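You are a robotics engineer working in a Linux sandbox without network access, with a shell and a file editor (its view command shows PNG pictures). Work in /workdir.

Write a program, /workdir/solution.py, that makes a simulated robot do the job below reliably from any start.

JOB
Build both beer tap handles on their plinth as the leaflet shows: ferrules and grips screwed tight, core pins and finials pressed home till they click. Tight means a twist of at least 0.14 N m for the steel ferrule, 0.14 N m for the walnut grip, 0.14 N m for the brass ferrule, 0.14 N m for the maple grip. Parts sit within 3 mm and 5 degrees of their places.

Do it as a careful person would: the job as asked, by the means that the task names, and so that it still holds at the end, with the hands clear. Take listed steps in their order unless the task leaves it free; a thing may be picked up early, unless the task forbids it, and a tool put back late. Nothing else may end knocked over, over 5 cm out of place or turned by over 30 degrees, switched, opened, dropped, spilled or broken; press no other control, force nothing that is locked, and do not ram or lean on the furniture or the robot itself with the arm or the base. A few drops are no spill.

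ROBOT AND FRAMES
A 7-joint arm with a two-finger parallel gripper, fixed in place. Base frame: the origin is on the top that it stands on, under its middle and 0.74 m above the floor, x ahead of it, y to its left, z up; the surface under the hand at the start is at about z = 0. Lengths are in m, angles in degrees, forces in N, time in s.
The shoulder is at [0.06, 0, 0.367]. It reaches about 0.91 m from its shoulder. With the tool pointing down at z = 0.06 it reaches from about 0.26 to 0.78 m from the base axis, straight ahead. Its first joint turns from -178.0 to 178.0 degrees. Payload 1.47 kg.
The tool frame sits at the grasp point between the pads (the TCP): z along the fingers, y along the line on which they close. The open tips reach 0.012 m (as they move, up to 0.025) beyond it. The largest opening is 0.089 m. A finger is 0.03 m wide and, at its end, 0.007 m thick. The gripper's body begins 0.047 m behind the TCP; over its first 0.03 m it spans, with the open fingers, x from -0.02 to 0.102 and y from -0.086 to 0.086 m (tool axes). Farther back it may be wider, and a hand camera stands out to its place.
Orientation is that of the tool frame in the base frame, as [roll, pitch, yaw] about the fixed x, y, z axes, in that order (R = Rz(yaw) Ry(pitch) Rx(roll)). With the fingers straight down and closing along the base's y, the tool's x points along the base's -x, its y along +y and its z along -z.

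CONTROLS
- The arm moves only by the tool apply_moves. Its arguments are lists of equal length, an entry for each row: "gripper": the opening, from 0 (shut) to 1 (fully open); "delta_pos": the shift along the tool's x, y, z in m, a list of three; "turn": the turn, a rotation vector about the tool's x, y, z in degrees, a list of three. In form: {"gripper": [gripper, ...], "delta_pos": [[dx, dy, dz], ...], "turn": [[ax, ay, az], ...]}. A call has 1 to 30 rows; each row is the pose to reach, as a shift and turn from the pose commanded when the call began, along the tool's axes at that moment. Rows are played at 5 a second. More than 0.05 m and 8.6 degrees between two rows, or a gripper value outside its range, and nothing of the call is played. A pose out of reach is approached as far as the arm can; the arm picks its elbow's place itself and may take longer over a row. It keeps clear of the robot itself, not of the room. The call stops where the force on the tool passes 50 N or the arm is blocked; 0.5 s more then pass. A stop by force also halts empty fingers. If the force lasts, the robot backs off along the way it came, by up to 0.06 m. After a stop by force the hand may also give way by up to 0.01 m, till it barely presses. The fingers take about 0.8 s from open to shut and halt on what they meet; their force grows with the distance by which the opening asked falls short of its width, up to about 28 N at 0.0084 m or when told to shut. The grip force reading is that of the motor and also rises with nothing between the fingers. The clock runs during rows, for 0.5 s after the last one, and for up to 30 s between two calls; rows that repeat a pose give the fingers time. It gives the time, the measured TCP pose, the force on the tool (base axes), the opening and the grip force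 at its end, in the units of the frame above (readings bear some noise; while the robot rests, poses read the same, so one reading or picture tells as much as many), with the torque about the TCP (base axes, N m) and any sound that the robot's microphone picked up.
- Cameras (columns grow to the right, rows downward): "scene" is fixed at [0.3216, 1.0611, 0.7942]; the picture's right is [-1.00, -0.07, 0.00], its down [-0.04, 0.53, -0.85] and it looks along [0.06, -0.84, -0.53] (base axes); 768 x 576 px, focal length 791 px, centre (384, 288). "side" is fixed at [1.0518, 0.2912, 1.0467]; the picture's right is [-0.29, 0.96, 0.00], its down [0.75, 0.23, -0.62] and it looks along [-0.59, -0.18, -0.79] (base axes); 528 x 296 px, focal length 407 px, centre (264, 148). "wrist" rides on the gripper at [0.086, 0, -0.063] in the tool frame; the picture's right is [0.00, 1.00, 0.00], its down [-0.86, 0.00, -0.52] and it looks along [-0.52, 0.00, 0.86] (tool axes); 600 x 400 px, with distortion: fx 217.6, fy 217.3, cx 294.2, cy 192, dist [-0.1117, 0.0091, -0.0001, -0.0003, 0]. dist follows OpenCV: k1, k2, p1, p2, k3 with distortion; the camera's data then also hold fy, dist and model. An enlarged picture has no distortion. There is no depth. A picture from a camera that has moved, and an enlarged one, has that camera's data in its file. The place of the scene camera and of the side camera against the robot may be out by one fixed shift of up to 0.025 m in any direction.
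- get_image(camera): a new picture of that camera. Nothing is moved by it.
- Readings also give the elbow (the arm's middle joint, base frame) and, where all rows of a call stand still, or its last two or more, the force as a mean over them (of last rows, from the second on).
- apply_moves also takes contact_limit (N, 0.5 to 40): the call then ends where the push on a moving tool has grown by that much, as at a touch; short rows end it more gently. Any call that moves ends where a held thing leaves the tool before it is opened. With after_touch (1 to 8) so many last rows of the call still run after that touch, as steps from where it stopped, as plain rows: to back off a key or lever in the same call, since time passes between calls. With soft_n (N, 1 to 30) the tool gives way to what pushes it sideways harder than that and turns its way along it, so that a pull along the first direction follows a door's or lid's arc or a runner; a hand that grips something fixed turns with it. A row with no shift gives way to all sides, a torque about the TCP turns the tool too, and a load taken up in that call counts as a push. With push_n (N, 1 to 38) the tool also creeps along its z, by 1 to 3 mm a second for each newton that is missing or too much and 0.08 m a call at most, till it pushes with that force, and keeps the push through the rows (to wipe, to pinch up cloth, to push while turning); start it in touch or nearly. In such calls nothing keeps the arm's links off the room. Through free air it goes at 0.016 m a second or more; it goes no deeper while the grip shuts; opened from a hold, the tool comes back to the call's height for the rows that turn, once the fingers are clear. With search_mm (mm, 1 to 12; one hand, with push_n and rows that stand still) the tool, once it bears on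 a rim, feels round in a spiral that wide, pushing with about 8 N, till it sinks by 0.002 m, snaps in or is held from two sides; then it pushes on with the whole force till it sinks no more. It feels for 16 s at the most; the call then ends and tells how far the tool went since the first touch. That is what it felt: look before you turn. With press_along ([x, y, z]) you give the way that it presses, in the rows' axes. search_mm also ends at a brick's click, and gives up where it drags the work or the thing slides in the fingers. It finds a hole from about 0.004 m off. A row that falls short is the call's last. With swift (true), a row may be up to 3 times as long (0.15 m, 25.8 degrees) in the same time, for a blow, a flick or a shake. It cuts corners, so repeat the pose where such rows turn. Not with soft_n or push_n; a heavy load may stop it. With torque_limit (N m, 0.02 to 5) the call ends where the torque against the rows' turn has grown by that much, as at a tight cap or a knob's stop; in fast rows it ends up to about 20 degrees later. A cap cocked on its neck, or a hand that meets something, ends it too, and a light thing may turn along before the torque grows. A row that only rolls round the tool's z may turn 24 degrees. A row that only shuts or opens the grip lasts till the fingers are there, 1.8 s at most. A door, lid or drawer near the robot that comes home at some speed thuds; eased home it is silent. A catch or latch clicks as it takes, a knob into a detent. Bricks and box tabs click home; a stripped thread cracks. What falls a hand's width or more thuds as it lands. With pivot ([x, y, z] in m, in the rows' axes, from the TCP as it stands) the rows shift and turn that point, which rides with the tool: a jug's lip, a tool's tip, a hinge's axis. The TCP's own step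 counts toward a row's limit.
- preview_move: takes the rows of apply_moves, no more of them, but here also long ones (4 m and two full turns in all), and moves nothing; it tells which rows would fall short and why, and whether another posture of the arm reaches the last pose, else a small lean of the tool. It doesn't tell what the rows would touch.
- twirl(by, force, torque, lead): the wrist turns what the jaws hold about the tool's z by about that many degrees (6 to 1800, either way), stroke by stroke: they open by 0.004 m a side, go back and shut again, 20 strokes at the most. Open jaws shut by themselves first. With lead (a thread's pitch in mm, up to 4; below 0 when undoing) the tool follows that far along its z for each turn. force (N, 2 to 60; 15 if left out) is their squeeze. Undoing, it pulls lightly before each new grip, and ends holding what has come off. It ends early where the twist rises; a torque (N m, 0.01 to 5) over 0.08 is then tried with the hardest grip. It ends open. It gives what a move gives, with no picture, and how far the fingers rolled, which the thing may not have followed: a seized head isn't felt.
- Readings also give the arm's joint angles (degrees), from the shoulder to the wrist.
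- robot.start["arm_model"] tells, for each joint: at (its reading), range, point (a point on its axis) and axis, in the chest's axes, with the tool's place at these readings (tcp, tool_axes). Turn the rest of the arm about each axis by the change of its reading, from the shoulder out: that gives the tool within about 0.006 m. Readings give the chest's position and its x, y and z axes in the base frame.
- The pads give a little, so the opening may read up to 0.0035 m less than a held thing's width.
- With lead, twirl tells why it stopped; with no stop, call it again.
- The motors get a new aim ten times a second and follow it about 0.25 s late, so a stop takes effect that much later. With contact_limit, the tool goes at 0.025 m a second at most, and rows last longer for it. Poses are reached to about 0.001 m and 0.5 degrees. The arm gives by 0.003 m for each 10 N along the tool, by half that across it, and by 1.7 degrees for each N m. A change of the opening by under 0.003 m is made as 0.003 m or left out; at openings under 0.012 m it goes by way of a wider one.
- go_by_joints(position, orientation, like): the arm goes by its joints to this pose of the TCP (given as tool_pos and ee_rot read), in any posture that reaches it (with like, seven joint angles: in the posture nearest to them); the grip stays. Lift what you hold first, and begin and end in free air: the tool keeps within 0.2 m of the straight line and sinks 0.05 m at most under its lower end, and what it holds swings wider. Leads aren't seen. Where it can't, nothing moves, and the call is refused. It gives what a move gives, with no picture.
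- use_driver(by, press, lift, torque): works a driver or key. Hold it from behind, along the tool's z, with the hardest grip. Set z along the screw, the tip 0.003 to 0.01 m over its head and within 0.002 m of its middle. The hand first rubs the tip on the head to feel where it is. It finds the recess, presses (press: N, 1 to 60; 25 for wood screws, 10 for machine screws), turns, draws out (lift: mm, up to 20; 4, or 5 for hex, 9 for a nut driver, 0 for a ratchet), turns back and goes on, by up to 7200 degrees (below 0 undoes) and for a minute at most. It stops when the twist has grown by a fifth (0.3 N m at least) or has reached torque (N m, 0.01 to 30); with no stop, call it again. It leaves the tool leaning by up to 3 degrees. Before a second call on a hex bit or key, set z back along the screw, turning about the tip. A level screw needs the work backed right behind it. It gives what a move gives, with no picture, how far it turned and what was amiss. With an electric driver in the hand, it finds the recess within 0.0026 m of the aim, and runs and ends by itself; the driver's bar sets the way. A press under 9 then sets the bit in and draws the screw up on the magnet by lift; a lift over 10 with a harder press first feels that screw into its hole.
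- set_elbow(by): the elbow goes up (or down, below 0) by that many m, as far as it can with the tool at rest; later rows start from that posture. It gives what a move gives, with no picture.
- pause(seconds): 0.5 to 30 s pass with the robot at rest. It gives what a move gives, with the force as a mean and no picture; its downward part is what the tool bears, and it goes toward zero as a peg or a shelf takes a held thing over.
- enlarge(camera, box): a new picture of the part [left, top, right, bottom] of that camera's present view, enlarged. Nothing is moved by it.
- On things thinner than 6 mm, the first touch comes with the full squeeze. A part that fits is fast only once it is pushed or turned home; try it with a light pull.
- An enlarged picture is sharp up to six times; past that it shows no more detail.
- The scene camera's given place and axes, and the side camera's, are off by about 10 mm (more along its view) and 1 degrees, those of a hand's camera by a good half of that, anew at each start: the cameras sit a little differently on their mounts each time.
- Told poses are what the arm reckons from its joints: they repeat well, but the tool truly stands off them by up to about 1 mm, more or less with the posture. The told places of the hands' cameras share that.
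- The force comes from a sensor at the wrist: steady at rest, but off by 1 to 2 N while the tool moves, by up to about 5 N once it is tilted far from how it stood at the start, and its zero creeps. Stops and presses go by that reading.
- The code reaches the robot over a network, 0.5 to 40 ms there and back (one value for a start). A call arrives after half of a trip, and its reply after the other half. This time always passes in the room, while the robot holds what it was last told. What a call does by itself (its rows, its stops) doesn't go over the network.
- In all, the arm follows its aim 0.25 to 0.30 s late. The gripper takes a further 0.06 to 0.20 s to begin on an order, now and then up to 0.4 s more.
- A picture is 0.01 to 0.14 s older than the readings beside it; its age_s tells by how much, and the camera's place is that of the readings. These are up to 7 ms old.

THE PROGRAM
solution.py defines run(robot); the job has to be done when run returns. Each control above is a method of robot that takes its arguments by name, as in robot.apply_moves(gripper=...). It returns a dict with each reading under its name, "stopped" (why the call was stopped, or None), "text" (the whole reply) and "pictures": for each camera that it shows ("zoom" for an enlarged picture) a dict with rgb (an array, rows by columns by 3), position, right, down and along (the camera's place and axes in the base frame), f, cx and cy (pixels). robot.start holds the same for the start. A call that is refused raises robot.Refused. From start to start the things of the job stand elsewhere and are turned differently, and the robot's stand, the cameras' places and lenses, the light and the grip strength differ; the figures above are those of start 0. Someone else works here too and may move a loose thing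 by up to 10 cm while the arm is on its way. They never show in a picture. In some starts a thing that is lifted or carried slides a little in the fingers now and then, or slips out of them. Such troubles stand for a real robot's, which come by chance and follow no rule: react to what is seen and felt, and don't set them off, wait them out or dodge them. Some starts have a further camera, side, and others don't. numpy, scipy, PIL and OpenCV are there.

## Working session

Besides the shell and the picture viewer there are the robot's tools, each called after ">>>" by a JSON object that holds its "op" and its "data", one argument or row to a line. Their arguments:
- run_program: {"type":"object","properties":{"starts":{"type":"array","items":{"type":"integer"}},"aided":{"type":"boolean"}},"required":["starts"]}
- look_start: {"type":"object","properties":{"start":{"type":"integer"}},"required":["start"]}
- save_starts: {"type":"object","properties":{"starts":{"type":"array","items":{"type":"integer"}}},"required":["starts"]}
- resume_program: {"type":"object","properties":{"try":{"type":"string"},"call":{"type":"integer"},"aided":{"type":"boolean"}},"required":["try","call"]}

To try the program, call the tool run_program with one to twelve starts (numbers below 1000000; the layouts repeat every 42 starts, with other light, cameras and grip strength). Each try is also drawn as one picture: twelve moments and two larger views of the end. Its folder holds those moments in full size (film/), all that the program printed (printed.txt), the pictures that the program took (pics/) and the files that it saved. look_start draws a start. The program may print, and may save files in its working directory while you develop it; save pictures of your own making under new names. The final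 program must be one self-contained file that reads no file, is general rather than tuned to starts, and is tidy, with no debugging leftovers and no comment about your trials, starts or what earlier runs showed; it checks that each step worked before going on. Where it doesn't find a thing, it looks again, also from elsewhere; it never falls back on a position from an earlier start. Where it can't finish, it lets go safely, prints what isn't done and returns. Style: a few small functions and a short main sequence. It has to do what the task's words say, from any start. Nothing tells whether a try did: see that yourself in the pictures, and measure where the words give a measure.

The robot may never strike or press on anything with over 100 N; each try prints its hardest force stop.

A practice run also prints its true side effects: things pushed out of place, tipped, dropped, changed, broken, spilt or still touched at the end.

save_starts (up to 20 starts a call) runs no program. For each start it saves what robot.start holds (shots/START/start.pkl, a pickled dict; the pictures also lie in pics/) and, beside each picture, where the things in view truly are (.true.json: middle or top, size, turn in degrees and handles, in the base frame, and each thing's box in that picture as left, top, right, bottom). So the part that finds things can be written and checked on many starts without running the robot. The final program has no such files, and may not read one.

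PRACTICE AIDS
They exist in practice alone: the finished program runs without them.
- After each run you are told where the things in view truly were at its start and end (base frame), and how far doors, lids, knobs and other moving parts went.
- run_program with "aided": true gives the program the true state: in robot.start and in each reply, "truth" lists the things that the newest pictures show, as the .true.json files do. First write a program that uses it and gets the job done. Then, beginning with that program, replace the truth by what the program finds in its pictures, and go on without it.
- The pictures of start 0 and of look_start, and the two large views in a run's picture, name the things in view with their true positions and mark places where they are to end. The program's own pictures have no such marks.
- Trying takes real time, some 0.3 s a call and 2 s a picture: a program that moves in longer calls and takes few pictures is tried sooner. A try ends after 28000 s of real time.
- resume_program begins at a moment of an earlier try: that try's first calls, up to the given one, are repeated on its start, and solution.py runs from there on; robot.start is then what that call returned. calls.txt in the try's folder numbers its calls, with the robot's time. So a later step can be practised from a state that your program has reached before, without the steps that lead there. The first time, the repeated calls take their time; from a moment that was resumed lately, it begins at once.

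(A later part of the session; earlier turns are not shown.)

>>> {"op": "run_program", "data": {
  "starts": [9,0,1,6,13,15],
  "aided": true
}}

```text
start 9: the program ran to its end; ended at 1880 s after 1087 calls; force stops 0; side effects: none; picture: runs/022_start9/film.png
truly, at the start (base frame, m): red collar middle [0.622, 0.19, 0.006], turned 120.0 degrees; white collar middle [0.523, 0.136, 0.02], turned -128.0 degrees; wooden barrel middle [0.367, 0.117, 0.021], turned -123.0 degrees; black collar middle [0.275, -0.218, 0.019], turned -142.0 degrees; blue collar middle [0.454, -0.116, 0.006], turned -14.0 degrees; wooden hop cone middle [0.407, -0.199, 0.021], turned -60.0 degrees; steel ferrule middle [0.301, 0.132, 0.013], turned 9.0 degrees; walnut grip middle [0.314, 0.007, 0.016], turned 40.0 degrees; steel core pin middle [0.605, 0.039, 0.063], turned 45.0 degrees; steel finial middle [0.504, 0.276, 0.015], turned -56.0 degrees; brass ferrule middle [0.087, -0.261, 0.013], turned 48.0 degrees; maple grip middle [0.213, -0.343, 0.016], turned 178.0 degrees; brass core pin middle [0.287, -0.289, 0.063], turned 36.0 degrees; brass finial middle [0.262, 0.016, 0.016], turned 116.0 degrees; barrel handle rack middle [0.535, 0.108, 0.02], turned -135.0 degrees; tap handle leaflet middle [0.578, -0.231, 0.133], turned -133.0 degrees
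truly, at the end (base frame, m): red collar middle [0.622, 0.19, 0.006], turned 120.0 degrees; white collar middle [0.523, 0.136, 0.02], turned -128.0 degrees; wooden barrel middle [0.367, 0.117, 0.021], turned -123.0 degrees; black collar middle [0.275, -0.218, 0.019], turned -142.0 degrees; blue collar middle [0.454, -0.116, 0.006], turned -14.0 degrees; wooden hop cone middle [0.407, -0.199, 0.021], turned -60.0 degrees; steel ferrule middle [0.416, -0.018, 0.043], turned -162.0 degrees; walnut grip middle [0.416, -0.018, 0.079], turned -171.0 degrees; steel core pin middle [0.442, -0.164, 0.005], turned -169.0 degrees; steel finial middle [0.504, 0.276, 0.015], turned -56.0 degrees; brass ferrule middle [0.343, -0.091, 0.043], turned 159.0 degrees; maple grip middle [0.343, -0.091, 0.079], turned 174.0 degrees; brass core pin middle [0.287, -0.289, 0.063], turned 36.0 degrees; brass finial middle [0.262, 0.016, 0.016], turned 116.0 degrees; barrel handle rack middle [0.535, 0.108, 0.02], turned -135.0 degrees
steel ferrule: it slipped out; trying again
steel pin: it did not click; trying again
steel pin: the fingers did not get it; trying again
solution.py:743: UserWarning: Gimbal lock detected. Setting third angle to zero since it is not possible to uniquely determine all angles.
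  if go_to(job, route.poses):
steel pin: it did not click; trying again
steel pin: the fingers did not get it; trying again
steel pin: the fingers did not get it; trying again
steel pin: the fingers did not get it; trying again
Stopped: the steel pin could not be fitted. Not done: steel pin, brass pin, red collar, black collar, barrel, hop cone, white collar, blue collar, steel finial, brass finial

start 0: the program ran to its end; ended at 1587 s after 833 calls; force stops 0; side effects: none; picture: runs/022_start0/film.png
truly, at the start (base frame, m): red collar middle [0.396, 0.242, 0.006], turned 134.0 degrees; white collar middle [0.504, 0.098, 0.019], turned -33.0 degrees; wooden barrel middle [0.348, -0.181, 0.021], turned -93.0 degrees; black collar middle [0.205, -0.311, 0.02], turned -133.0 degrees; blue collar middle [0.252, -0.19, 0.02], turned -158.0 degrees; wooden hop cone middle [0.279, -0.059, 0.021], turned -153.0 degrees; steel ferrule middle [0.392, 0.052, 0.013], turned -90.0 degrees; walnut grip middle [0.257, 0.018, 0.016], turned 155.0 degrees; steel core pin middle [0.568, -0.017, 0.063], turned 40.0 degrees; steel finial middle [0.659, 0.071, 0.015], turned 7.0 degrees; brass ferrule middle [0.293, -0.244, 0.027], turned -12.0 degrees; maple grip middle [0.175, -0.243, 0.029], turned -133.0 degrees; brass core pin middle [0.245, -0.273, 0.063], turned 43.0 degrees; brass finial middle [0.098, -0.298, 0.016], turned -176.0 degrees; barrel handle rack middle [0.504, 0.057, 0.02], turned -140.0 degrees
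truly, at the end (base frame, m): red collar middle [0.381, -0.053, 0.117], turned 91.0 degrees; white collar middle [0.383, -0.053, 0.171], turned -52.0 degrees; wooden barrel middle [0.382, -0.053, 0.144], turned -52.0 degrees; black collar middle [0.308, -0.127, 0.116], turned -49.0 degrees; blue collar middle [0.307, -0.127, 0.17], turned -90.0 degrees; wooden hop cone middle [0.307, -0.127, 0.143], turned 59.0 degrees; steel ferrule middle [0.381, -0.053, 0.043], turned 7.0 degrees; walnut grip middle [0.381, -0.053, 0.079], turned 111.0 degrees; steel core pin middle [0.382, -0.053, 0.141], turned 58.0 degrees; steel finial middle [0.473, 0.249, 0.014], turned 120.0 degrees; brass ferrule middle [0.308, -0.127, 0.043], turned -175.0 degrees; maple grip middle [0.308, -0.127, 0.079], turned 165.0 degrees; brass core pin middle [0.308, -0.127, 0.142], turned 75.0 degrees; brass finial middle [0.098, -0.298, 0.016], turned -176.0 degrees; tap handle leaflet middle [0.473, -0.319, 0.133], turned -133.0 degrees; barrel handle rack middle [0.504, 0.057, 0.02], turned -140.0 degrees
steel finial: it does not go on; trying again
steel finial: the fingers did not get it; trying again
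steel finial: the fingers did not get it; trying again
steel finial: the fingers did not get it; trying again
steel finial: the fingers did not get it; trying again
steel finial: it does not go on; trying again
Stopped: the steel finial could not be fitted. Not done: steel finial, brass finial

start 1: the program ran to its end; ended at 1140 s after 722 calls; force stops 0; side effects: none; picture: runs/022_start1/film.png
truly, at the start (base frame, m): red collar middle [0.365, 0.279, 0.006], turned -2.0 degrees; white collar middle [0.187, 0.167, 0.006], turned -123.0 degrees; wooden barrel middle [0.411, 0.105, 0.021], turned -81.0 degrees; black collar middle [0.322, -0.204, 0.015], turned -33.0 degrees; blue collar middle [0.388, -0.224, 0.006], turned 39.0 degrees; wooden hop cone middle [0.306, 0.069, 0.021], turned -122.0 degrees; steel ferrule middle [0.478, 0.241, 0.016], turned 134.0 degrees; walnut grip middle [0.491, 0.023, 0.015], turned 43.0 degrees; steel core pin middle [0.605, 0.039, 0.063], turned 45.0 degrees; steel finial middle [0.583, 0.22, 0.015], turned -119.0 degrees; brass ferrule middle [0.166, -0.312, 0.013], turned 80.0 degrees; maple grip middle [0.259, -0.09, 0.015], turned 156.0 degrees; brass core pin middle [0.286, -0.279, 0.063], turned 45.0 degrees; brass finial middle [0.315, -0.043, 0.016], turned -149.0 degrees; barrel handle rack middle [0.535, 0.108, 0.02], turned -135.0 degrees
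truly, at the end (base frame, m): red collar middle [0.365, 0.279, 0.006], turned -2.0 degrees; white collar middle [0.187, 0.167, 0.006], turned -123.0 degrees; wooden barrel middle [0.411, 0.105, 0.021], turned -81.0 degrees; black collar middle [0.322, -0.204, 0.015], turned -33.0 degrees; blue collar middle [0.388, -0.224, 0.006], turned 39.0 degrees; wooden hop cone middle [0.303, 0.069, 0.021], turned -116.0 degrees; steel ferrule middle [0.416, -0.018, 0.043], turned -146.0 degrees; walnut grip middle [0.491, 0.023, 0.015], turned 43.0 degrees; steel core pin middle [0.605, 0.039, 0.063], turned 45.0 degrees; steel finial middle [0.583, 0.22, 0.015], turned -119.0 degrees; brass ferrule middle [0.304, -0.313, 0.013], turned -44.0 degrees; maple grip middle [0.259, -0.09, 0.015], turned 156.0 degrees; brass core pin middle [0.286, -0.279, 0.063], turned 45.0 degrees; brass finial middle [0.315, -0.043, 0.016], turned -149.0 degrees; tap handle leaflet middle [0.511, -0.302, 0.133], turned -135.0 degrees; hop handle rack middle [0.217, -0.21, 0.02], turned -135.0 degrees
steel ferrule: the arm met something; trying again
brass ferrule: no way to get the hand there; trying again
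brass ferrule: no way to get the hand there; trying again
brass ferrule: no way to get the hand there; trying again
brass ferrule: no way to get the hand there; trying again
brass ferrule: no way to get the hand there; trying again
brass ferrule: no way to get the hand there; trying again
Stopped: the brass ferrule could not be fitted. Not done: brass ferrule, walnut grip, maple grip, steel pin, brass pin, red collar, black collar, barrel, hop cone, white collar, blue collar, steel finial, brass finial

start 6: the program ran to its end; ended at 757 s after 490 calls; force stops 0; side effects: none; picture: runs/022_start6/film.png
truly, at the start (base frame, m): red collar middle [0.385, -0.022, 0.006], turned -61.0 degrees; white collar middle [0.261, 0.03, 0.006], turned -47.0 degrees; wooden barrel middle [0.511, 0.161, 0.021], turned 113.0 degrees; black collar middle [0.092, -0.305, 0.019], turned 112.0 degrees; blue collar middle [0.337, -0.11, 0.006], turned -41.0 degrees; wooden hop cone middle [0.253, -0.226, 0.021], turned 7.0 degrees; steel ferrule middle [0.233, 0.114, 0.013], turned -33.0 degrees; walnut grip middle [0.542, 0.022, 0.016], turned -51.0 degrees; steel core pin middle [0.482, 0.055, 0.063], turned 46.0 degrees; steel finial middle [0.498, -0.025, 0.015], turned 131.0 degrees; brass ferrule middle [0.191, -0.016, 0.013], turned -41.0 degrees; maple grip middle [0.395, -0.126, 0.016], turned -8.0 degrees; brass core pin middle [0.157, -0.321, 0.063], turned 40.0 degrees; brass finial middle [0.123, -0.359, 0.03], turned 9.0 degrees; barrel handle rack middle [0.411, 0.122, 0.02], turned -134.0 degrees
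truly, at the end (base frame, m): red collar middle [0.385, -0.022, 0.006], turned -61.0 degrees; white collar middle [0.261, 0.03, 0.006], turned -47.0 degrees; wooden barrel middle [0.511, 0.161, 0.021], turned 113.0 degrees; black collar middle [0.092, -0.305, 0.019], turned 112.0 degrees; blue collar middle [0.337, -0.11, 0.006], turned -41.0 degrees; wooden hop cone middle [0.253, -0.226, 0.021], turned 7.0 degrees; steel ferrule middle [0.31, -0.053, 0.043], turned 172.0 degrees; walnut grip middle [0.542, 0.022, 0.016], turned -51.0 degrees; steel core pin middle [0.482, 0.055, 0.063], turned 46.0 degrees; steel finial middle [0.498, -0.025, 0.015], turned 131.0 degrees; brass ferrule middle [0.378, 0.356, 0.019], turned -87.0 degrees; maple grip middle [0.395, -0.126, 0.016], turned -8.0 degrees; brass core pin middle [0.157, -0.321, 0.063], turned 40.0 degrees; brass finial middle [0.123, -0.359, 0.03], turned 9.0 degrees; tap handle leaflet middle [0.459, -0.294, 0.133], turned -136.0 degrees; barrel handle rack middle [0.411, 0.122, 0.02], turned -134.0 degrees
brass ferrule: no way to get the hand there; trying again
brass ferrule: no way to get the hand there; trying again
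brass ferrule: no way to get the hand there; trying again
brass ferrule: no way to get the hand there; trying again
brass ferrule: no way to get the hand there; trying again
brass ferrule: no way to get the hand there; trying again
Stopped: the brass ferrule could not be fitted. Not done: brass ferrule, walnut grip, maple grip, steel pin, brass pin, red collar, black collar, barrel, hop cone, white collar, blue collar, steel finial, brass finial

start 13: the program ran to its end; ended at 1948 s after 1264 calls; force stops 0; side effects: none; picture: runs/022_start13/film.png
truly, at the start (base frame, m): red collar middle [0.637, 0.054, 0.016], turned 103.0 degrees; white collar middle [0.211, 0.014, 0.006], turned -99.0 degrees; wooden barrel middle [0.535, 0.097, 0.035], turned 167.0 degrees; black collar middle [0.295, -0.439, 0.006], turned 35.0 degrees; blue collar middle [0.111, -0.318, 0.014], turned -157.0 degrees; wooden hop cone middle [0.249, -0.29, 0.035], turned 105.0 degrees; steel ferrule middle [0.388, 0.173, 0.013], turned 58.0 degrees; walnut grip middle [0.565, -0.058, 0.023], turned -81.0 degrees; steel core pin middle [0.575, 0.009, 0.063], turned 45.0 degrees; steel finial middle [0.318, -0.01, 0.015], turned 178.0 degrees; brass ferrule middle [0.325, 0.062, 0.013], turned 172.0 degrees; maple grip middle [0.371, -0.154, 0.016], turned 121.0 degrees; brass core pin middle [0.204, -0.317, 0.063], turned 31.0 degrees; brass finial middle [0.399, -0.207, 0.016], turned -23.0 degrees; tap handle leaflet middle [0.562, -0.259, 0.133], turned -136.0 degrees; hop handle rack middle [0.154, -0.233, 0.02], turned -149.0 degrees
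truly, at the end (base frame, m): red collar middle [0.637, 0.054, 0.016], turned 103.0 degrees; white collar middle [0.211, 0.014, 0.006], turned -99.0 degrees; wooden barrel middle [0.535, 0.097, 0.035], turned 167.0 degrees; black collar middle [0.295, -0.439, 0.006], turned 35.0 degrees; blue collar middle [0.111, -0.318, 0.014], turned -157.0 degrees; wooden hop cone middle [0.249, -0.29, 0.035], turned 105.0 degrees; steel ferrule middle [0.381, -0.053, 0.043], turned -123.0 degrees; walnut grip middle [0.381, -0.053, 0.079], turned 112.0 degrees; steel core pin middle [0.575, 0.009, 0.063], turned 45.0 degrees; steel finial middle [0.318, -0.01, 0.015], turned 178.0 degrees; brass ferrule middle [0.308, -0.127, 0.043], turned 173.0 degrees; maple grip middle [0.196, -0.449, 0.016], turned -167.0 degrees; brass core pin middle [0.204, -0.317, 0.063], turned 31.0 degrees; brass finial middle [0.399, -0.207, 0.016], turned -23.0 degrees; tap handle leaflet middle [0.562, -0.259, 0.133], turned -136.0 degrees; hop handle rack middle [0.154, -0.233, 0.02], turned -149.0 degrees
steel ferrule: the arm met something; trying again
maple grip: it does not stand up; trying again
maple grip: it does not stand up; trying again
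maple grip: it does not stand up; trying again
maple grip: it does not stand up; trying again
maple grip: it does not stand up; trying again
maple grip: it does not stand up; trying again
Stopped: the maple grip could not be fitted. Not done: maple grip, steel pin, brass pin, red collar, black collar, barrel, hop cone, white collar, blue collar, steel finial, brass finial

start 15: the program ran to its end; ended at 1558 s after 880 calls; force stops 0; side effects: none; picture: runs/022_start15/film.png
truly, at the start (base frame, m): red collar middle [0.06, 0.369, 0.006], turned 168.0 degrees; white collar middle [0.491, 0.44, 0.006], turned -69.0 degrees; wooden barrel middle [0.439, 0.2, 0.021], turned 62.0 degrees; black collar middle [0.207, 0.04, 0.006], turned -44.0 degrees; blue collar middle [0.187, 0.208, 0.006], turned -164.0 degrees; wooden hop cone middle [0.37, 0.126, 0.021], turned -104.0 degrees; steel ferrule middle [0.368, 0.331, 0.013], turned 163.0 degrees; walnut grip middle [0.16, 0.106, 0.016], turned -78.0 degrees; steel core pin middle [0.397, 0.418, 0.063], turned 92.0 degrees; steel finial middle [0.348, 0.536, 0.015], turned 39.0 degrees; brass ferrule middle [0.414, -0.13, 0.027], turned 25.0 degrees; maple grip middle [0.224, 0.168, 0.016], turned -166.0 degrees; brass core pin middle [0.405, -0.075, 0.063], turned 93.0 degrees; brass finial middle [0.457, 0.0, 0.014], turned 92.0 degrees; tap handle leaflet middle [0.576, 0.18, 0.133], turned -90.0 degrees; hop handle rack middle [0.307, -0.081, 0.02], turned -87.0 degrees
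truly, at the end (base frame, m): red collar middle [0.06, 0.369, 0.006], turned 168.0 degrees; white collar middle [0.491, 0.44, 0.006], turned -69.0 degrees; wooden barrel middle [0.439, 0.2, 0.021], turned 62.0 degrees; black collar middle [0.207, 0.04, 0.006], turned -44.0 degrees; blue collar middle [0.187, 0.208, 0.006], turned -164.0 degrees; wooden hop cone middle [0.37, 0.126, 0.021], turned -104.0 degrees; steel ferrule middle [0.307, 0.232, 0.043], turned -113.0 degrees; walnut grip middle [0.307, 0.232, 0.079], turned -38.0 degrees; steel core pin middle [0.432, 0.237, 0.005], turned -26.0 degrees; steel finial middle [0.348, 0.536, 0.015], turned 39.0 degrees; brass ferrule middle [0.307, 0.128, 0.043], turned -107.0 degrees; maple grip middle [0.307, 0.128, 0.079], turned -45.0 degrees; brass core pin middle [0.405, -0.075, 0.063], turned 93.0 degrees; brass finial middle [0.457, 0.0, 0.014], turned 92.0 degrees; barrel handle rack middle [0.299, 0.414, 0.02], turned -88.0 degrees; tap handle leaflet middle [0.576, 0.18, 0.133], turned -90.0 degrees
steel ferrule: it slipped out; trying again
steel pin: it did not click; trying again
steel pin: no way to get the hand there; trying again
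steel pin: the fingers did not get it; trying again
steel pin: no way to get the hand there; trying again
steel pin: the fingers did not get it; trying again
steel pin: no way to get the hand there; trying again
Stopped: the steel pin could not be fitted. Not done: steel pin, brass pin, red collar, black collar, barrel, hop cone, white collar, blue collar, steel finial, brass finial
```

```bash
cd /workdir; for r in runs/022_*; do echo == $r; grep -c . $r/events.txt; grep -v " inspect \| grasp \| DONE\|studs\| set down\|seated\|screwed\|on handle off\|in hand \|pressed" $r/events.txt | cut -c1-200 | head -40; done
```

```text
== runs/022_start0
142
9 find_plinth/look go_by_joints REFUSED it found no way there; nothing moved
44 survey_views/look go_by_joints REFUSED it found no way there; nothing moved
67 inspect/look go_by_joints REFUSED it found no way there; nothing moved
93 inspect/look go_by_joints REFUSED it found no way there; nothing moved
146 stock taken t=240.3 missing []
206   ! seat apply_moves search the tool went since the first touch: [0.0012, -0.0002, -0.006] ; stopped in row 2: it sank and bears again, or is held from two sides
236 set_down go_by_joints REFUSED it found no way there; nothing moved
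298 set_down go_by_joints REFUSED it found no way there; nothing moved
328   ! seat apply_moves search the tool went since the first touch: [-0.0015, -0.0007, 0.0]
352 NOT still there maple grip
369 set_down go_by_joints REFUSED it found no way there; nothing moved
509 seen_on_handle/look go_by_joints REFUSED it found no way there; nothing moved
532   ! seat apply_moves search the tool went since the first touch: [-0.0004, 0.001, -0.0591]
540 seen_on_handle/look go_by_joints REFUSED it found no way there; nothing moved
568 seen_on_handle/look go_by_joints REFUSED it found no way there; nothing moved
589   ! seat apply_moves search the tool went since the first touch: [0.0015, 0.0015, -0.0594]
621 seen_on_handle/look go_by_joints REFUSED it found no way there; nothing moved
673 seen_on_handle/look go_by_joints REFUSED it found no way there; nothing moved
718   ! seat apply_moves search the tool went since the first touch: [0.0052, 0.0014, 0.0]
718 TROUBLE in seat it does not go on
740 TROUBLE in close_on the fingers did not get it
756 TROUBLE in close_on the fingers did not get it
772 TROUBLE in close_on the fingers did not get it
788 TROUBLE in close_on the fingers did not get it
796 NOT seen on handle
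818   ! seat apply_moves search the tool went since the first touch: [0.0058, 0.0017, -0.0001]
818 TROUBLE in seat it does not go on
832 TROUBLE in mount the steel finial could not be fitted
833 END mem 326 cpu 196 t 1587.3
== runs/022_start1
110
7 find_plinth/look go_by_joints REFUSED it found no way there; nothing moved
33 survey_views/look go_by_joints REFUSED it found no way there; nothing moved
41 survey_views/look go_by_joints REFUSED it found no way there; nothing moved
47 survey_views/look go_by_joints REFUSED it found no way there; nothing moved
69 inspect/look go_by_joints REFUSED it found no way there; nothing moved
117 inspect/look go_by_joints REFUSED it found no way there; nothing moved
127 inspect/look go_by_joints REFUSED it found no way there; nothing moved
162 stock taken t=255.6 missing []
194 set_down go_by_joints REFUSED it found no way there; nothing moved
199   ! set_down apply_moves  the forearm leant on something, up to 23 N
200   ! set_down apply_moves  the forearm leant on something, up to 54 N ; hardest press of base, trunk or arm so far: 53 N ; stopped in row 4: the arm was blocked (forearm on something outside)
200 TROUBLE in set_down the arm met something
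201   ! set_down apply_moves  the forearm leant on something, up to 11 N ; hardest press of base, trunk or arm so far: 53 N
205   ! set_down apply_moves  the forearm leant on something, up to 45 N ; hardest press of base, trunk or arm so far: 57 N ; stopped in row 8: the arm was blocked (forearm on something outside)
205 TROUBLE in set_down the arm met something
206   ! let_go apply_moves  the forearm leant on something, up to 17 N ; hardest press of base, trunk or arm so far: 57 N
207   ! let_go apply_moves  the forearm leant on something, up to 9 N ; hardest press of base, trunk or arm so far: 57 N
214 NOT seen on handle
236 take/survey_views/look go_by_joints REFUSED it found no way there; nothing moved
244 take/survey_views/look go_by_joints REFUSED it found no way there; nothing moved
251 take/survey_views/look go_by_joints REFUSED it found no way there; nothing moved
279 take/inspect/look go_by_joints REFUSED it found no way there; nothing moved
296 stock taken t=433.3 missing []
306 set_down go_by_joints REFUSED it found no way there; nothing moved
337   ! seat apply_moves search the tool went since the first touch: [-0.0003, -0.001, -0.0064] ; hardest press of base, trunk or arm so far: 57 N ; stopped in row 2: it sank and bears again, or is he
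367 set_down go_by_joints REFUSED it found no way there; nothing moved
369   ! set_down apply_moves  hardest press of base, trunk or arm so far: 57 N ; stopped in row 12: the held thing left the tool
396 take/survey_views/look go_by_joints REFUSED it found no way there; nothing moved
404 take/survey_views/look go_by_joints REFUSED it found no way there; nothing moved
410 take/survey_views/look go_by_joints REFUSED it found no way there; nothing moved
429 stock taken t=684.2 missing []
429 TROUBLE in enter no way to get the hand there
437 NOT seen on handle
452 take/survey_views/look go_by_joints REFUSED it found no way there; nothing moved
460 take/survey_views/look go_by_joints REFUSED it found no way there; nothing moved
467 take/survey_views/look go_by_joints REFUSED it found no way there; nothing moved
486 stock taken t=771.5 missing []
486 TROUBLE in enter no way to get the hand there
494 NOT seen on handle
510 take/survey_views/look go_by_joints REFUSED it found no way there; nothing moved
== runs/022_start13
188
41 survey_views/look go_by_joints REFUSED it found no way there; nothing moved
63 inspect/look go_by_joints REFUSED it found no way there; nothing moved
83 inspect/look go_by_joints REFUSED it found no way there; nothing moved
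136 inspect/look go_by_joints REFUSED it found no way there; nothing moved
140 inspect/look go_by_joints REFUSED it found no way there; nothing moved
158 inspect/look go_by_joints REFUSED it found no way there; nothing moved
168 stock taken t=267.3 missing []
178 set_down go_by_joints REFUSED it found no way there; nothing moved
184   ! set_down apply_moves  the forearm leant on something, up to 55 N ; hardest press of base, trunk or arm so far: 54 N ; stopped in row 10: the arm was blocked (forearm on something outside)
184 TROUBLE in set_down the arm met something
185   ! set_down apply_moves  the forearm leant on something, up to 9 N ; hardest press of base, trunk or arm so far: 54 N
189   ! set_down apply_moves  the forearm leant on something, up to 58 N ; hardest press of base, trunk or arm so far: 57 N ; stopped in row 11: the arm was blocked (forearm on something outside)
189 TROUBLE in set_down the arm met something
190   ! let_go apply_moves  the forearm leant on something, up to 14 N ; hardest press of base, trunk or arm so far: 57 N
198 NOT seen on handle
243 NOT still there brass ferrule
260 set_down go_by_joints REFUSED it found no way there; nothing moved
565 NOT seen on handle
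704 NOT seen on handle
844 NOT seen on handle
983 NOT seen on handle
1010 take/inspect/look go_by_joints REFUSED it found no way there; nothing moved
1124 NOT seen on handle
1263 NOT seen on handle
1263 TROUBLE in mount the maple grip could not be fitted
1264 END mem 308 cpu 272 t 1947.9
== runs/022_start15
133
51 survey_views/look go_by_joints REFUSED it found no way there; nothing moved
53 survey_views/look go_by_joints REFUSED it found no way there; nothing moved
55 survey_views/look go_by_joints REFUSED it found no way there; nothing moved
144 stock taken t=210.8 missing []
176   ! seat go_by_joints  stopped: the held thing left the tool
179 TROUBLE in look_in_hand it slipped out
179 TROUBLE in seat it slipped out
187 NOT seen on handle
212 take/survey_views/look go_by_joints REFUSED it found no way there; nothing moved
231 take/survey_views/look go_by_joints REFUSED it found no way there; nothing moved
233 take/survey_views/look go_by_joints REFUSED it found no way there; nothing moved
235 take/survey_views/look go_by_joints REFUSED it found no way there; nothing moved
244 stock taken t=347.2 missing []
311 set_down go_by_joints REFUSED it found no way there; nothing moved
344   ! seat apply_moves search the tool went since the first touch: [-0.0006, 0.0006, -0.006] ; stopped in row 2: it sank and bears again, or is held from two sides
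374 set_down go_by_joints REFUSED it found no way there; nothing moved
407   ! seat apply_moves search the tool went since the first touch: [-0.0042, -0.0033, -0.0079] ; stopped in row 2: it sank and bears again, or is held from two sides
439 set_down go_by_joints REFUSED it found no way there; nothing moved
469   ! seat apply_moves search the tool went since the first touch: [-0.0007, 0.0, -0.0059] ; stopped in row 2: it sank and bears again, or is held from two sides
531 TROUBLE in press it did not click
539 NOT seen on handle
566 take/survey_views/look go_by_joints REFUSED it found no way there; nothing moved
582 take/survey_views/look go_by_joints REFUSED it found no way there; nothing moved
584 take/survey_views/look go_by_joints REFUSED it found no way there; nothing moved
586 take/survey_views/look go_by_joints REFUSED it found no way there; nothing moved
639 stock taken t=1218.2 missing []
639 TROUBLE in enter no way to get the hand there
655 TROUBLE in close_on the fingers did not get it
663 NOT seen on handle
684 take/survey_views/look go_by_joints REFUSED it found no way there; nothing moved
700 take/survey_views/look go_by_joints REFUSED it found no way there; nothing moved
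702 take/survey_views/look go_by_joints REFUSED it found no way there; nothing moved
704 take/survey_views/look go_by_joints REFUSED it found no way there; nothing moved
755 stock taken t=1378.8 missing []
755 TROUBLE in enter no way to get the hand there
771 TROUBLE in close_on the fingers did not get it
779 NOT seen on handle
800 take/survey_views/look go_by_joints REFUSED it found no way there; nothing moved
816 take/survey_views/look go_by_joints REFUSED it found no way there; nothing moved
818 take/survey_views/look go_by_joints REFUSED it found no way there; nothing moved
== runs/022_start6
88
31 survey_views/look go_by_joints REFUSED it found no way there; nothing moved
39 survey_views/look go_by_joints REFUSED it found no way there; nothing moved
45 survey_views/look go_by_joints REFUSED it found no way there; nothing moved
71 inspect/look go_by_joints REFUSED it found no way there; nothing moved
81 inspect/look go_by_joints REFUSED it found no way there; nothing moved
89 inspect/look go_by_joints REFUSED it found no way there; nothing moved
113 inspect/look go_by_joints REFUSED it found no way there; nothing moved
163 inspect/look go_by_joints REFUSED it found no way there; nothing moved
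179 inspect/look go_by_joints REFUSED it found no way there; nothing moved
184 stock taken t=290.5 missing []
194 set_down go_by_joints REFUSED it found no way there; nothing moved
254 set_down go_by_joints REFUSED it found no way there; nothing moved
273 NOT still there brass ferrule
295 take/survey_views/look go_by_joints REFUSED it found no way there; nothing moved
307 take/survey_views/look go_by_joints REFUSED it found no way there; nothing moved
327 stock taken t=553.8 missing []
335 TROUBLE in enter no way to get the hand there
335 TROUBLE in seat no way to get the hand there
349 NOT seen on handle
363 TROUBLE in enter no way to get the hand there
363 TROUBLE in seat no way to get the hand there
377 NOT seen on handle
391 TROUBLE in enter no way to get the hand there
391 TROUBLE in seat no way to get the hand there
405 NOT seen on handle
419 TROUBLE in enter no way to get the hand there
419 TROUBLE in seat no way to get the hand there
433 NOT seen on handle
447 TROUBLE in enter no way to get the hand there
447 TROUBLE in seat no way to get the hand there
461 NOT seen on handle
475 TROUBLE in enter no way to get the hand there
475 TROUBLE in seat no way to get the hand there
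489 NOT seen on handle
489 TROUBLE in mount the brass ferrule could not be fitted
490 END mem 319 cpu 153 t 757.1
== runs/022_start9
159
9 find_plinth/look go_by_joints REFUSED it found no way there; nothing moved
40 survey_views/look go_by_joints REFUSED it found no way there; nothing moved
46 survey_views/look go_by_joints REFUSED it found no way there; nothing moved
68 inspect/look go_by_joints REFUSED it found no way there; nothing moved
158 stock taken t=238.2 missing []
184 NOT still there steel ferrule
206 take/survey_views/look go_by_joints REFUSED it found no way there; nothing moved
214 take/survey_views/look go_by_joints REFUSED it found no way there; nothing moved
220 take/survey_views/look go_by_joints REFUSED it found no way there; nothing moved
239 stock taken t=339.8 missing []
247   ! take apply_moves  stopped in row 5: the held thing left the tool
251 TROUBLE in look_in_hand it slipped out
251 TROUBLE in seat it slipped out
284 set_down go_by_joints REFUSED it found no way there; nothing moved
421   ! take apply_moves  stopped in row 6: the held thing left the tool
451 take/survey_views/look go_by_joints REFUSED it found no way there; nothing moved
459 take/survey_views/look go_by_joints REFUSED it found no way there; nothing moved
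465 take/survey_views/look go_by_joints REFUSED it found no way there; nothing moved
479 take/inspect/look go_by_joints REFUSED it found no way there; nothing moved
487 stock taken t=923.4 missing []
497 set_down go_by_joints REFUSED it found no way there; nothing moved
593 TROUBLE in press it did not click
594   ! let_go apply_moves  heard: thud
598 seen_on_handle/look go_by_joints REFUSED it found no way there; nothing moved
603 NOT seen on handle
630 take/survey_views/look go_by_joints REFUSED it found no way there; nothing moved
636 take/survey_views/look go_by_joints REFUSED it found no way there; nothing moved
658 take/inspect/look go_by_joints REFUSED it found no way there; nothing moved
679 take/inspect/look go_by_joints REFUSED it found no way there; nothing moved
702 stock taken t=1317.3 missing ['steel pin']
757 take/inspect/look go_by_joints REFUSED it found no way there; nothing moved
773 take/inspect/look go_by_joints REFUSED it found no way there; nothing moved
788 stock taken t=1460.5 missing []
797 TROUBLE in close_on the fingers did not get it
805 NOT seen on handle
826 take/survey_views/look go_by_joints REFUSED it found no way there; nothing moved
834 take/survey_views/look go_by_joints REFUSED it found no way there; nothing moved
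840 take/survey_views/look go_by_joints REFUSED it found no way there; nothing moved
862 take/inspect/look go_by_joints REFUSED it found no way there; nothing moved
903 stock taken t=1631.8 missing ['steel pin']
```

```bash
cd /workdir && sed -n 190,203p runs/022_start1/calls.txt | cut -c1-250; grep -n "^19[0-9] \|^20[0-1] " runs/022_start1/log.txt | cut -c1-210; grep -h -A4 "set_down go_by_joints" runs/022_start{0,15,6}/log.txt | grep "set_down" | cut -c1-170 | head -50
```

```text
190 313.2 s preview_move
191 314.6 s apply_moves
192 315.9 s apply_moves
193 318.0 s apply_moves
194 319.2 s go_by_joints
195 319.3 s preview_move
196 320.3 s apply_moves
197 322.3 s apply_moves
198 323.2 s apply_moves
199 324.6 s apply_moves
200 325.5 s apply_moves
201 328.7 s go_by_joints
202 328.7 s enlarge
203 330.6 s go_by_joints
202:190 take/close_on mv15 {'contact_limit': 4} t 302.2 [0.4503, 0.3132, 0.0303] [-179.9, 14.9, 98.5] F [0.3, 0.1, 0.2] Tz -0.01 q [42, 42, 0, 110, -20, 38, -39] w 0.0425 | 
203:191 take/close_on mv1  t 303.4 [0.45, 0.3138, 0.0306] [-179.9, 14.8, 98.5] F [0.3, 0.4, 0.2] Tz -0.01 q [42, 42, 0, 110, -20, 38, -39] w 0.026 | 
204:192 take mv6  t 305.2 [0.4484, 0.3247, 0.1042] [-179.8, 14.9, 98.5] F [0.2, -0.1, -0.8] Tz -0.01 q [42, 33, 2, 110, -18, 47, -41] w 0.026 | 
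205:193 set_down mv2  t 307.2 [0.4485, 0.3243, 0.1697] [-179.8, 14.9, 98.5] F [0.3, -0.2, -0.9] Tz -0.01 q [41, 25, 4, 110, -16, 55, -43] w 0.026 | 
207:196 set_down mv20  t 312.0 [0.4392, 0.323, 0.1426] [168.5, -55.4, 83.5] F [0.4, -0.1, -0.7] Tz 0.05 q [-6, 42, 24, 143, -48, -45, -23] w 0.026 | 
208:197 set_down mv3  t 313.2 [0.4171, 0.3138, 0.1695] [179.2, -64.7, 72.8] F [0.4, -0.4, -0.5] Tz 0.06 q [-12, 44, 26, 146, -55, -53, -18] w 0.026 | 
209:199 set_down mv4  t 314.6 [0.4185, 0.3134, 0.0497] [179.3, -65.4, 72.9] F [0.3, -0.3, -0.6] Tz 0.05 q [-8, 70, 19, 132, -55, -58, -30] w 0.026 | the forearm leant on something, up to 23 N
211:200 set_down mv12 {'contact_limit': 3} t 315.9 [0.422, 0.3137, 0.0506] [177.8, -65.6, 74.1] F [0.5, -0.2, -0.4] Tz 0.07 q [-8, 70, 19, 132, -55, -58, -30] w 0.026 | the forearm leant on something, up to 54 
214:201 set_down mv2  t 318.0 [0.421, 0.3134, 0.1083] [178.2, -65.4, 73.7] F [0.4, 0.1, -0.7] Tz 0.05 q [-10, 58, 22, 140, -54, -56, -27] w 0.026 | the forearm leant on something, up to 11 N ; hardest press of 
156 set_down go_by_joints  t 276.8 [0.4801, 0.2439, 0.1096] [-179.8, -0.1, -29.1] F [0.1, 0.0, -0.6] Tz 0.02 q [29, 24, 1, 125, 0, 30, 60] w 0.0369 | 
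158 set_down mv2  t 277.8 [0.4811, 0.2434, 0.0517] [179.9, 0.1, -29.1] F [0.1, 0.3, -0.5] Tz -0.01 q [30, 33, 0, 123, -1, 23, 60] w 0.0369 | 
159 set_down mv11 {'contact_limit': 3} t 280.6 [0.4788, 0.2433, 0.0309] [179.8, 0.1, -29.1] F [0.1, 0.2, -0.1] Tz 0.02 q [30, 36, 0, 123, -1, 21, 60] w 0.0369 | 
160 set_down/let_go mv1  t 281.8 [0.4789, 0.2433, 0.0305] [179.9, 0.1, -29.1] F [0.5, 0.1, 0.2] Tz 0.01 q [30, 37, 0, 123, -1, 21, 60] w 0.0531 | 
161 set_down/let_go mv4  t 283.2 [0.4786, 0.2429, 0.0899] [179.9, 0.2, -29.1] F [0.0, 0.1, 0.0] Tz 0.01 q [30, 27, 0, 125, 0, 28, 59] w 0.0531 | 
178 set_down go_by_joints  t 309.7 [0.4569, 0.2476, 0.1698] [-179.8, -65.0, 0.9] F [0.1, 0.2, -0.6] Tz -0.01 q [59, 41, 0, 145, 56, -68, 5] w 0.0255 | 
180 set_down mv4  t 311.2 [0.4582, 0.2469, 0.0473] [-180.0, -65.0, 0.9] F [0.0, 0.2, -0.4] Tz 0.0 q [59, 67, -1, 130, 52, -74, 15] w 0.0255 | 
181 set_down mv11 {'contact_limit': 3} t 314.4 [0.4568, 0.2472, 0.0286] [-179.9, -65.0, 0.9] F [0.2, 0.1, 1.1] Tz 0.02 q [59, 70, -1, 127, 52, -74, 16] w 0.0255 | stopped
182 set_down/let_go mv1  t 315.4 [0.4568, 0.2472, 0.0285] [-179.9, -65.0, 0.9] F [0.1, 0.0, 0.6] Tz 0.01 q [59, 70, -1, 127, 52, -74, 16] w 0.0411 | 
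183 set_down/let_go mv4  t 316.8 [0.4563, 0.2471, 0.0885] [-179.9, -64.9, 0.8] F [0.1, 0.2, 0.0] Tz -0.01 q [59, 58, -1, 136, 53, -73, 13] w 0.0411 | 
## set_down go_by_joints REFUSED it found no way there; nothing moved
238 set_down mv20  t 462.6 [0.2192, -0.4634, 0.1931] [161.8, -42.4, -26.0] F [0.4, 0.4, -0.7] Tz -0.04 q [-114, 20, 28, 151, -37, -31, -19] w 0.0261 | 
239 set_down mv7  t 464.6 [0.1833, -0.4414, 0.23] [-179.5, -65.4, -43.8] F [0.4, 0.2, -0.6] Tz -0.04 q [-132, 30, 28, 152, -61, -53, -6] w 0.0261 | 
241 set_down mv5  t 466.2 [0.1839, -0.4415, 0.0518] [179.4, -65.0, -42.7] F [0.1, 0.1, -0.5] Tz 0.0 q [-124, 68, 18, 136, -56, -60, -32] w 0.0261 | 
242 set_down mv11 {'contact_limit': 3} t 469.0 [0.184, -0.4408, 0.0325] [179.4, -65.0, -42.7] F [0.0, 0.2, 2.1] Tz -0.05 q [-123, 72, 17, 133, -56, -60, -32] w 0.0261 | 
## set_down go_by_joints REFUSED it found no way there; nothing moved
300 set_down mv20  t 614.8 [0.4579, 0.2402, 0.1531] [177.7, -52.0, 34.8] F [-0.1, 0.3, -0.1] Tz -0.03 q [40, 30, -10, 158, -4, -60, 4] w 0.0336 | 
301 set_down mv3  t 616.0 [0.4598, 0.2402, 0.1705] [-179.7, -60.3, 30.7] F [0.0, 0.2, -0.1] Tz -0.02 q [40, 35, -9, 157, -2, -72, 6] w 0.0336 | 
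303 set_down mv3  t 617.2 [0.4588, 0.2393, 0.0784] [179.8, -59.7, 31.1] F [-0.1, 0.1, 0.4] Tz 0.0 q [39, 57, -8, 146, 0, -82, 7] w 0.0336 | 
304 set_down mv11 {'contact_limit': 3} t 620.3 [0.4597, 0.2391, 0.0599] [179.8, -59.7, 31.2] F [0.1, 0.3, 1.2] Tz -0.01 q [39, 61, -7, 143, 1, -83, 7] w 0.0336 | stopped 
## set_down go_by_joints REFUSED it found no way there; nothing moved
371 set_down mv20  t 832.9 [0.2425, -0.4052, 0.2072] [152.0, -25.3, -3.3] F [0.2, 0.3, 0.1] Tz 0.0 q [-70, 4, -13, 155, -54, -21, -15] w 0.0333 | 
372 set_down mv10  t 835.5 [0.1833, -0.4414, 0.2304] [-179.6, -60.0, -43.6] F [0.6, 0.2, 0.1] Tz -0.04 q [-88, 24, -16, 149, -64, -62, 12] w 0.0333 | 
374 set_down mv4  t 836.9 [0.1829, -0.4411, 0.0788] [179.4, -60.2, -42.8] F [0.1, 0.1, 0.3] Tz 0.01 q [-89, 57, -10, 137, -50, -76, -6] w 0.0333 | 
375 set_down mv11 {'contact_limit': 3} t 840.0 [0.1842, -0.4408, 0.0602] [179.4, -60.2, -42.8] F [0.0, 0.1, 1.2] Tz 0.01 q [-89, 61, -9, 135, -49, -76, -7] w 0.0333 | sto
690 set_down go_by_joints  t 1372.5 [0.5235, 0.2617, 0.1701] [-179.9, -64.8, 29.2] F [-0.4, 0.3, 0.4] Tz -0.07 q [28, 41, 2, 144, 0, -70, -1] w 0.0288 | 
692 set_down mv4  t 1373.9 [0.5244, 0.261, 0.0454] [179.5, -65.3, 29.8] F [-0.5, 0.1, 0.3] Tz -0.05 q [28, 68, 1, 128, 0, -80, -2] w 0.0288 | 
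693 set_down mv11 {'contact_limit': 3} t 1377.3 [0.5242, 0.2617, 0.0272] [179.4, -65.5, 30.0] F [-0.4, 0.7, 2.0] Tz -0.15 q [28, 71, 1, 124, 0, -81, -2] w 0.0288 | stoppe
694 set_down/let_go mv1  t 1378.5 [0.5242, 0.2617, 0.0273] [179.9, -65.0, 29.5] F [-0.3, 0.4, 1.5] Tz -0.07 q [28, 71, 1, 125, 0, -80, -2] w 0.0453 | 
695 set_down/let_go mv4  t 1379.9 [0.5235, 0.2615, 0.0879] [179.9, -65.0, 29.4] F [-0.2, 0.5, 1.0] Tz -0.07 q [28, 59, 2, 134, 0, -78, -2] w 0.0453 | 
720 set_down go_by_joints  t 1432.8 [0.4698, 0.2456, 0.2597] [-179.9, 0.0, 30.7] F [-0.4, 0.4, -0.4] Tz -0.01 q [32, 6, -1, 121, 0, 53, 0] w 0.0285 | 
722 set_down mv6  t 1434.8 [0.47, 0.2451, 0.0472] [179.8, 0.1, 31.4] F [-0.2, 0.8, 0.0] Tz -0.01 q [31, 33, 0, 125, 0, 22, 0] w 0.0285 | 
723 set_down mv11 {'contact_limit': 3} t 1437.5 [0.4698, 0.2459, 0.0299] [179.8, 0.1, 31.4] F [0.1, 0.6, 1.0] Tz -0.01 q [31, 36, 0, 124, 0, 20, 0] w 0.0285 | stopped in 
724 set_down/let_go mv1  t 1438.4 [0.4698, 0.2459, 0.0299] [179.8, 0.1, 31.4] F [-0.1, 0.8, 1.3] Tz -0.01 q [31, 36, 0, 124, 0, 20, 0] w 0.0444 | 
725 set_down/let_go mv4  t 1439.8 [0.4689, 0.2456, 0.0897] [179.8, 0.0, 31.4] F [-0.3, 0.8, 0.6] Tz -0.02 q [31, 26, 0, 127, 0, 27, 0] w 0.0444 | 
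820 set_down go_by_joints  t 1571.0 [0.4733, 0.2482, 0.2602] [-180.0, -0.1, 31.1] F [-0.4, 0.5, 0.0] Tz 0.0 q [30, 7, 1, 120, 0, 53, 0] w 0.0279 | 
822 set_down mv6  t 1573.0 [0.4726, 0.2472, 0.051] [179.9, -0.1, 31.0] F [-0.3, 0.8, 0.0] Tz -0.01 q [30, 33, 1, 125, -2, 22, 1] w 0.0279 | 
823 set_down mv11 {'contact_limit': 3} t 1576.1 [0.4734, 0.2471, 0.0312] [179.9, 0.0, 31.0] F [-0.3, 0.7, 1.2] Tz -0.01 q [30, 36, 1, 124, -2, 20, 1] w 0.0279 | stopped i
824 set_down/let_go mv1  t 1577.1 [0.4734, 0.2471, 0.0311] [179.9, 0.0, 31.0] F [-0.4, 0.6, 1.0] Tz -0.01 q [30, 36, 1, 124, -2, 20, 1] w 0.0435 | 
825 set_down/let_go mv4  t 1578.5 [0.4728, 0.2472, 0.0917] [-180.0, -0.1, 31.0] F [-0.1, 0.7, 0.5] Tz -0.01 q [29, 26, 1, 126, -1, 28, 1] w 0.0435 | 
154 set_down go_by_joints  t 234.8 [0.1541, 0.5186, 0.1403] [-179.6, -64.9, 79.4] F [0.9, 0.3, -3.3] Tz 0.11 q [78, 47, 2, 142, 0, -74, -1] w 0.0256 | 
156 set_down mv3  t 236.0 [0.1543, 0.5191, 0.0462] [179.4, -65.3, 80.3] F [0.9, 0.4, -3.3] Tz 0.09 q [78, 68, 2, 128, 0, -81, -2] w 0.0256 | 
157 set_down mv11 {'contact_limit': 3} t 238.8 [0.1538, 0.5186, 0.0249] [179.5, -65.2, 80.3] F [0.8, 0.6, -3.2] Tz 0.09 q [78, 72, 2, 125, 0, -82, -2] w 0.0256 | 
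158 set_down/let_go mv1  t 239.9 [0.1538, 0.5186, 0.0249] [179.5, -65.2, 80.3] F [0.8, 0.4, -2.3] Tz 0.1 q [78, 72, 2, 125, 0, -82, -2] w 0.0412 | 
159 set_down/let_go mv4  t 241.3 [0.1539, 0.5186, 0.0846] [179.5, -65.1, 80.2] F [1.0, 0.6, -2.5] Tz 0.1 q [78, 60, 2, 135, 0, -79, -2] w 0.0412 | 
287 set_down go_by_joints  t 479.5 [0.4861, -0.1767, 0.1099] [180.0, 0.0, 96.9] F [0.6, 0.1, -0.1] Tz -0.01 q [-23, 21, 0, 130, 0, 28, -119] w 0.026 | 
289 set_down mv2  t 480.5 [0.4866, -0.1769, 0.0524] [180.0, 0.0, 97.3] F [0.5, -0.2, 0.1] Tz -0.01 q [-23, 30, 1, 129, -1, 20, -119] w 0.026 | 
290 set_down mv11 {'contact_limit': 3} t 483.3 [0.4861, -0.1768, 0.0317] [180.0, 0.1, 97.3] F [0.8, -0.1, 0.2] Tz 0.0 q [-23, 34, 1, 128, -1, 18, -119] w 0.026 | 
291 set_down/let_go mv1  t 484.4 [0.4863, -0.1766, 0.031] [180.0, 0.1, 97.3] F [0.7, -0.1, 1.0] Tz -0.01 q [-23, 34, 1, 128, -1, 18, -119] w 0.042 | 
292 set_down/let_go mv4  t 485.8 [0.4861, -0.1765, 0.0916] [179.9, 0.1, 97.3] F [0.4, -0.1, 0.6] Tz -0.01 q [-24, 24, 1, 130, -1, 26, -119] w 0.042 | 
```

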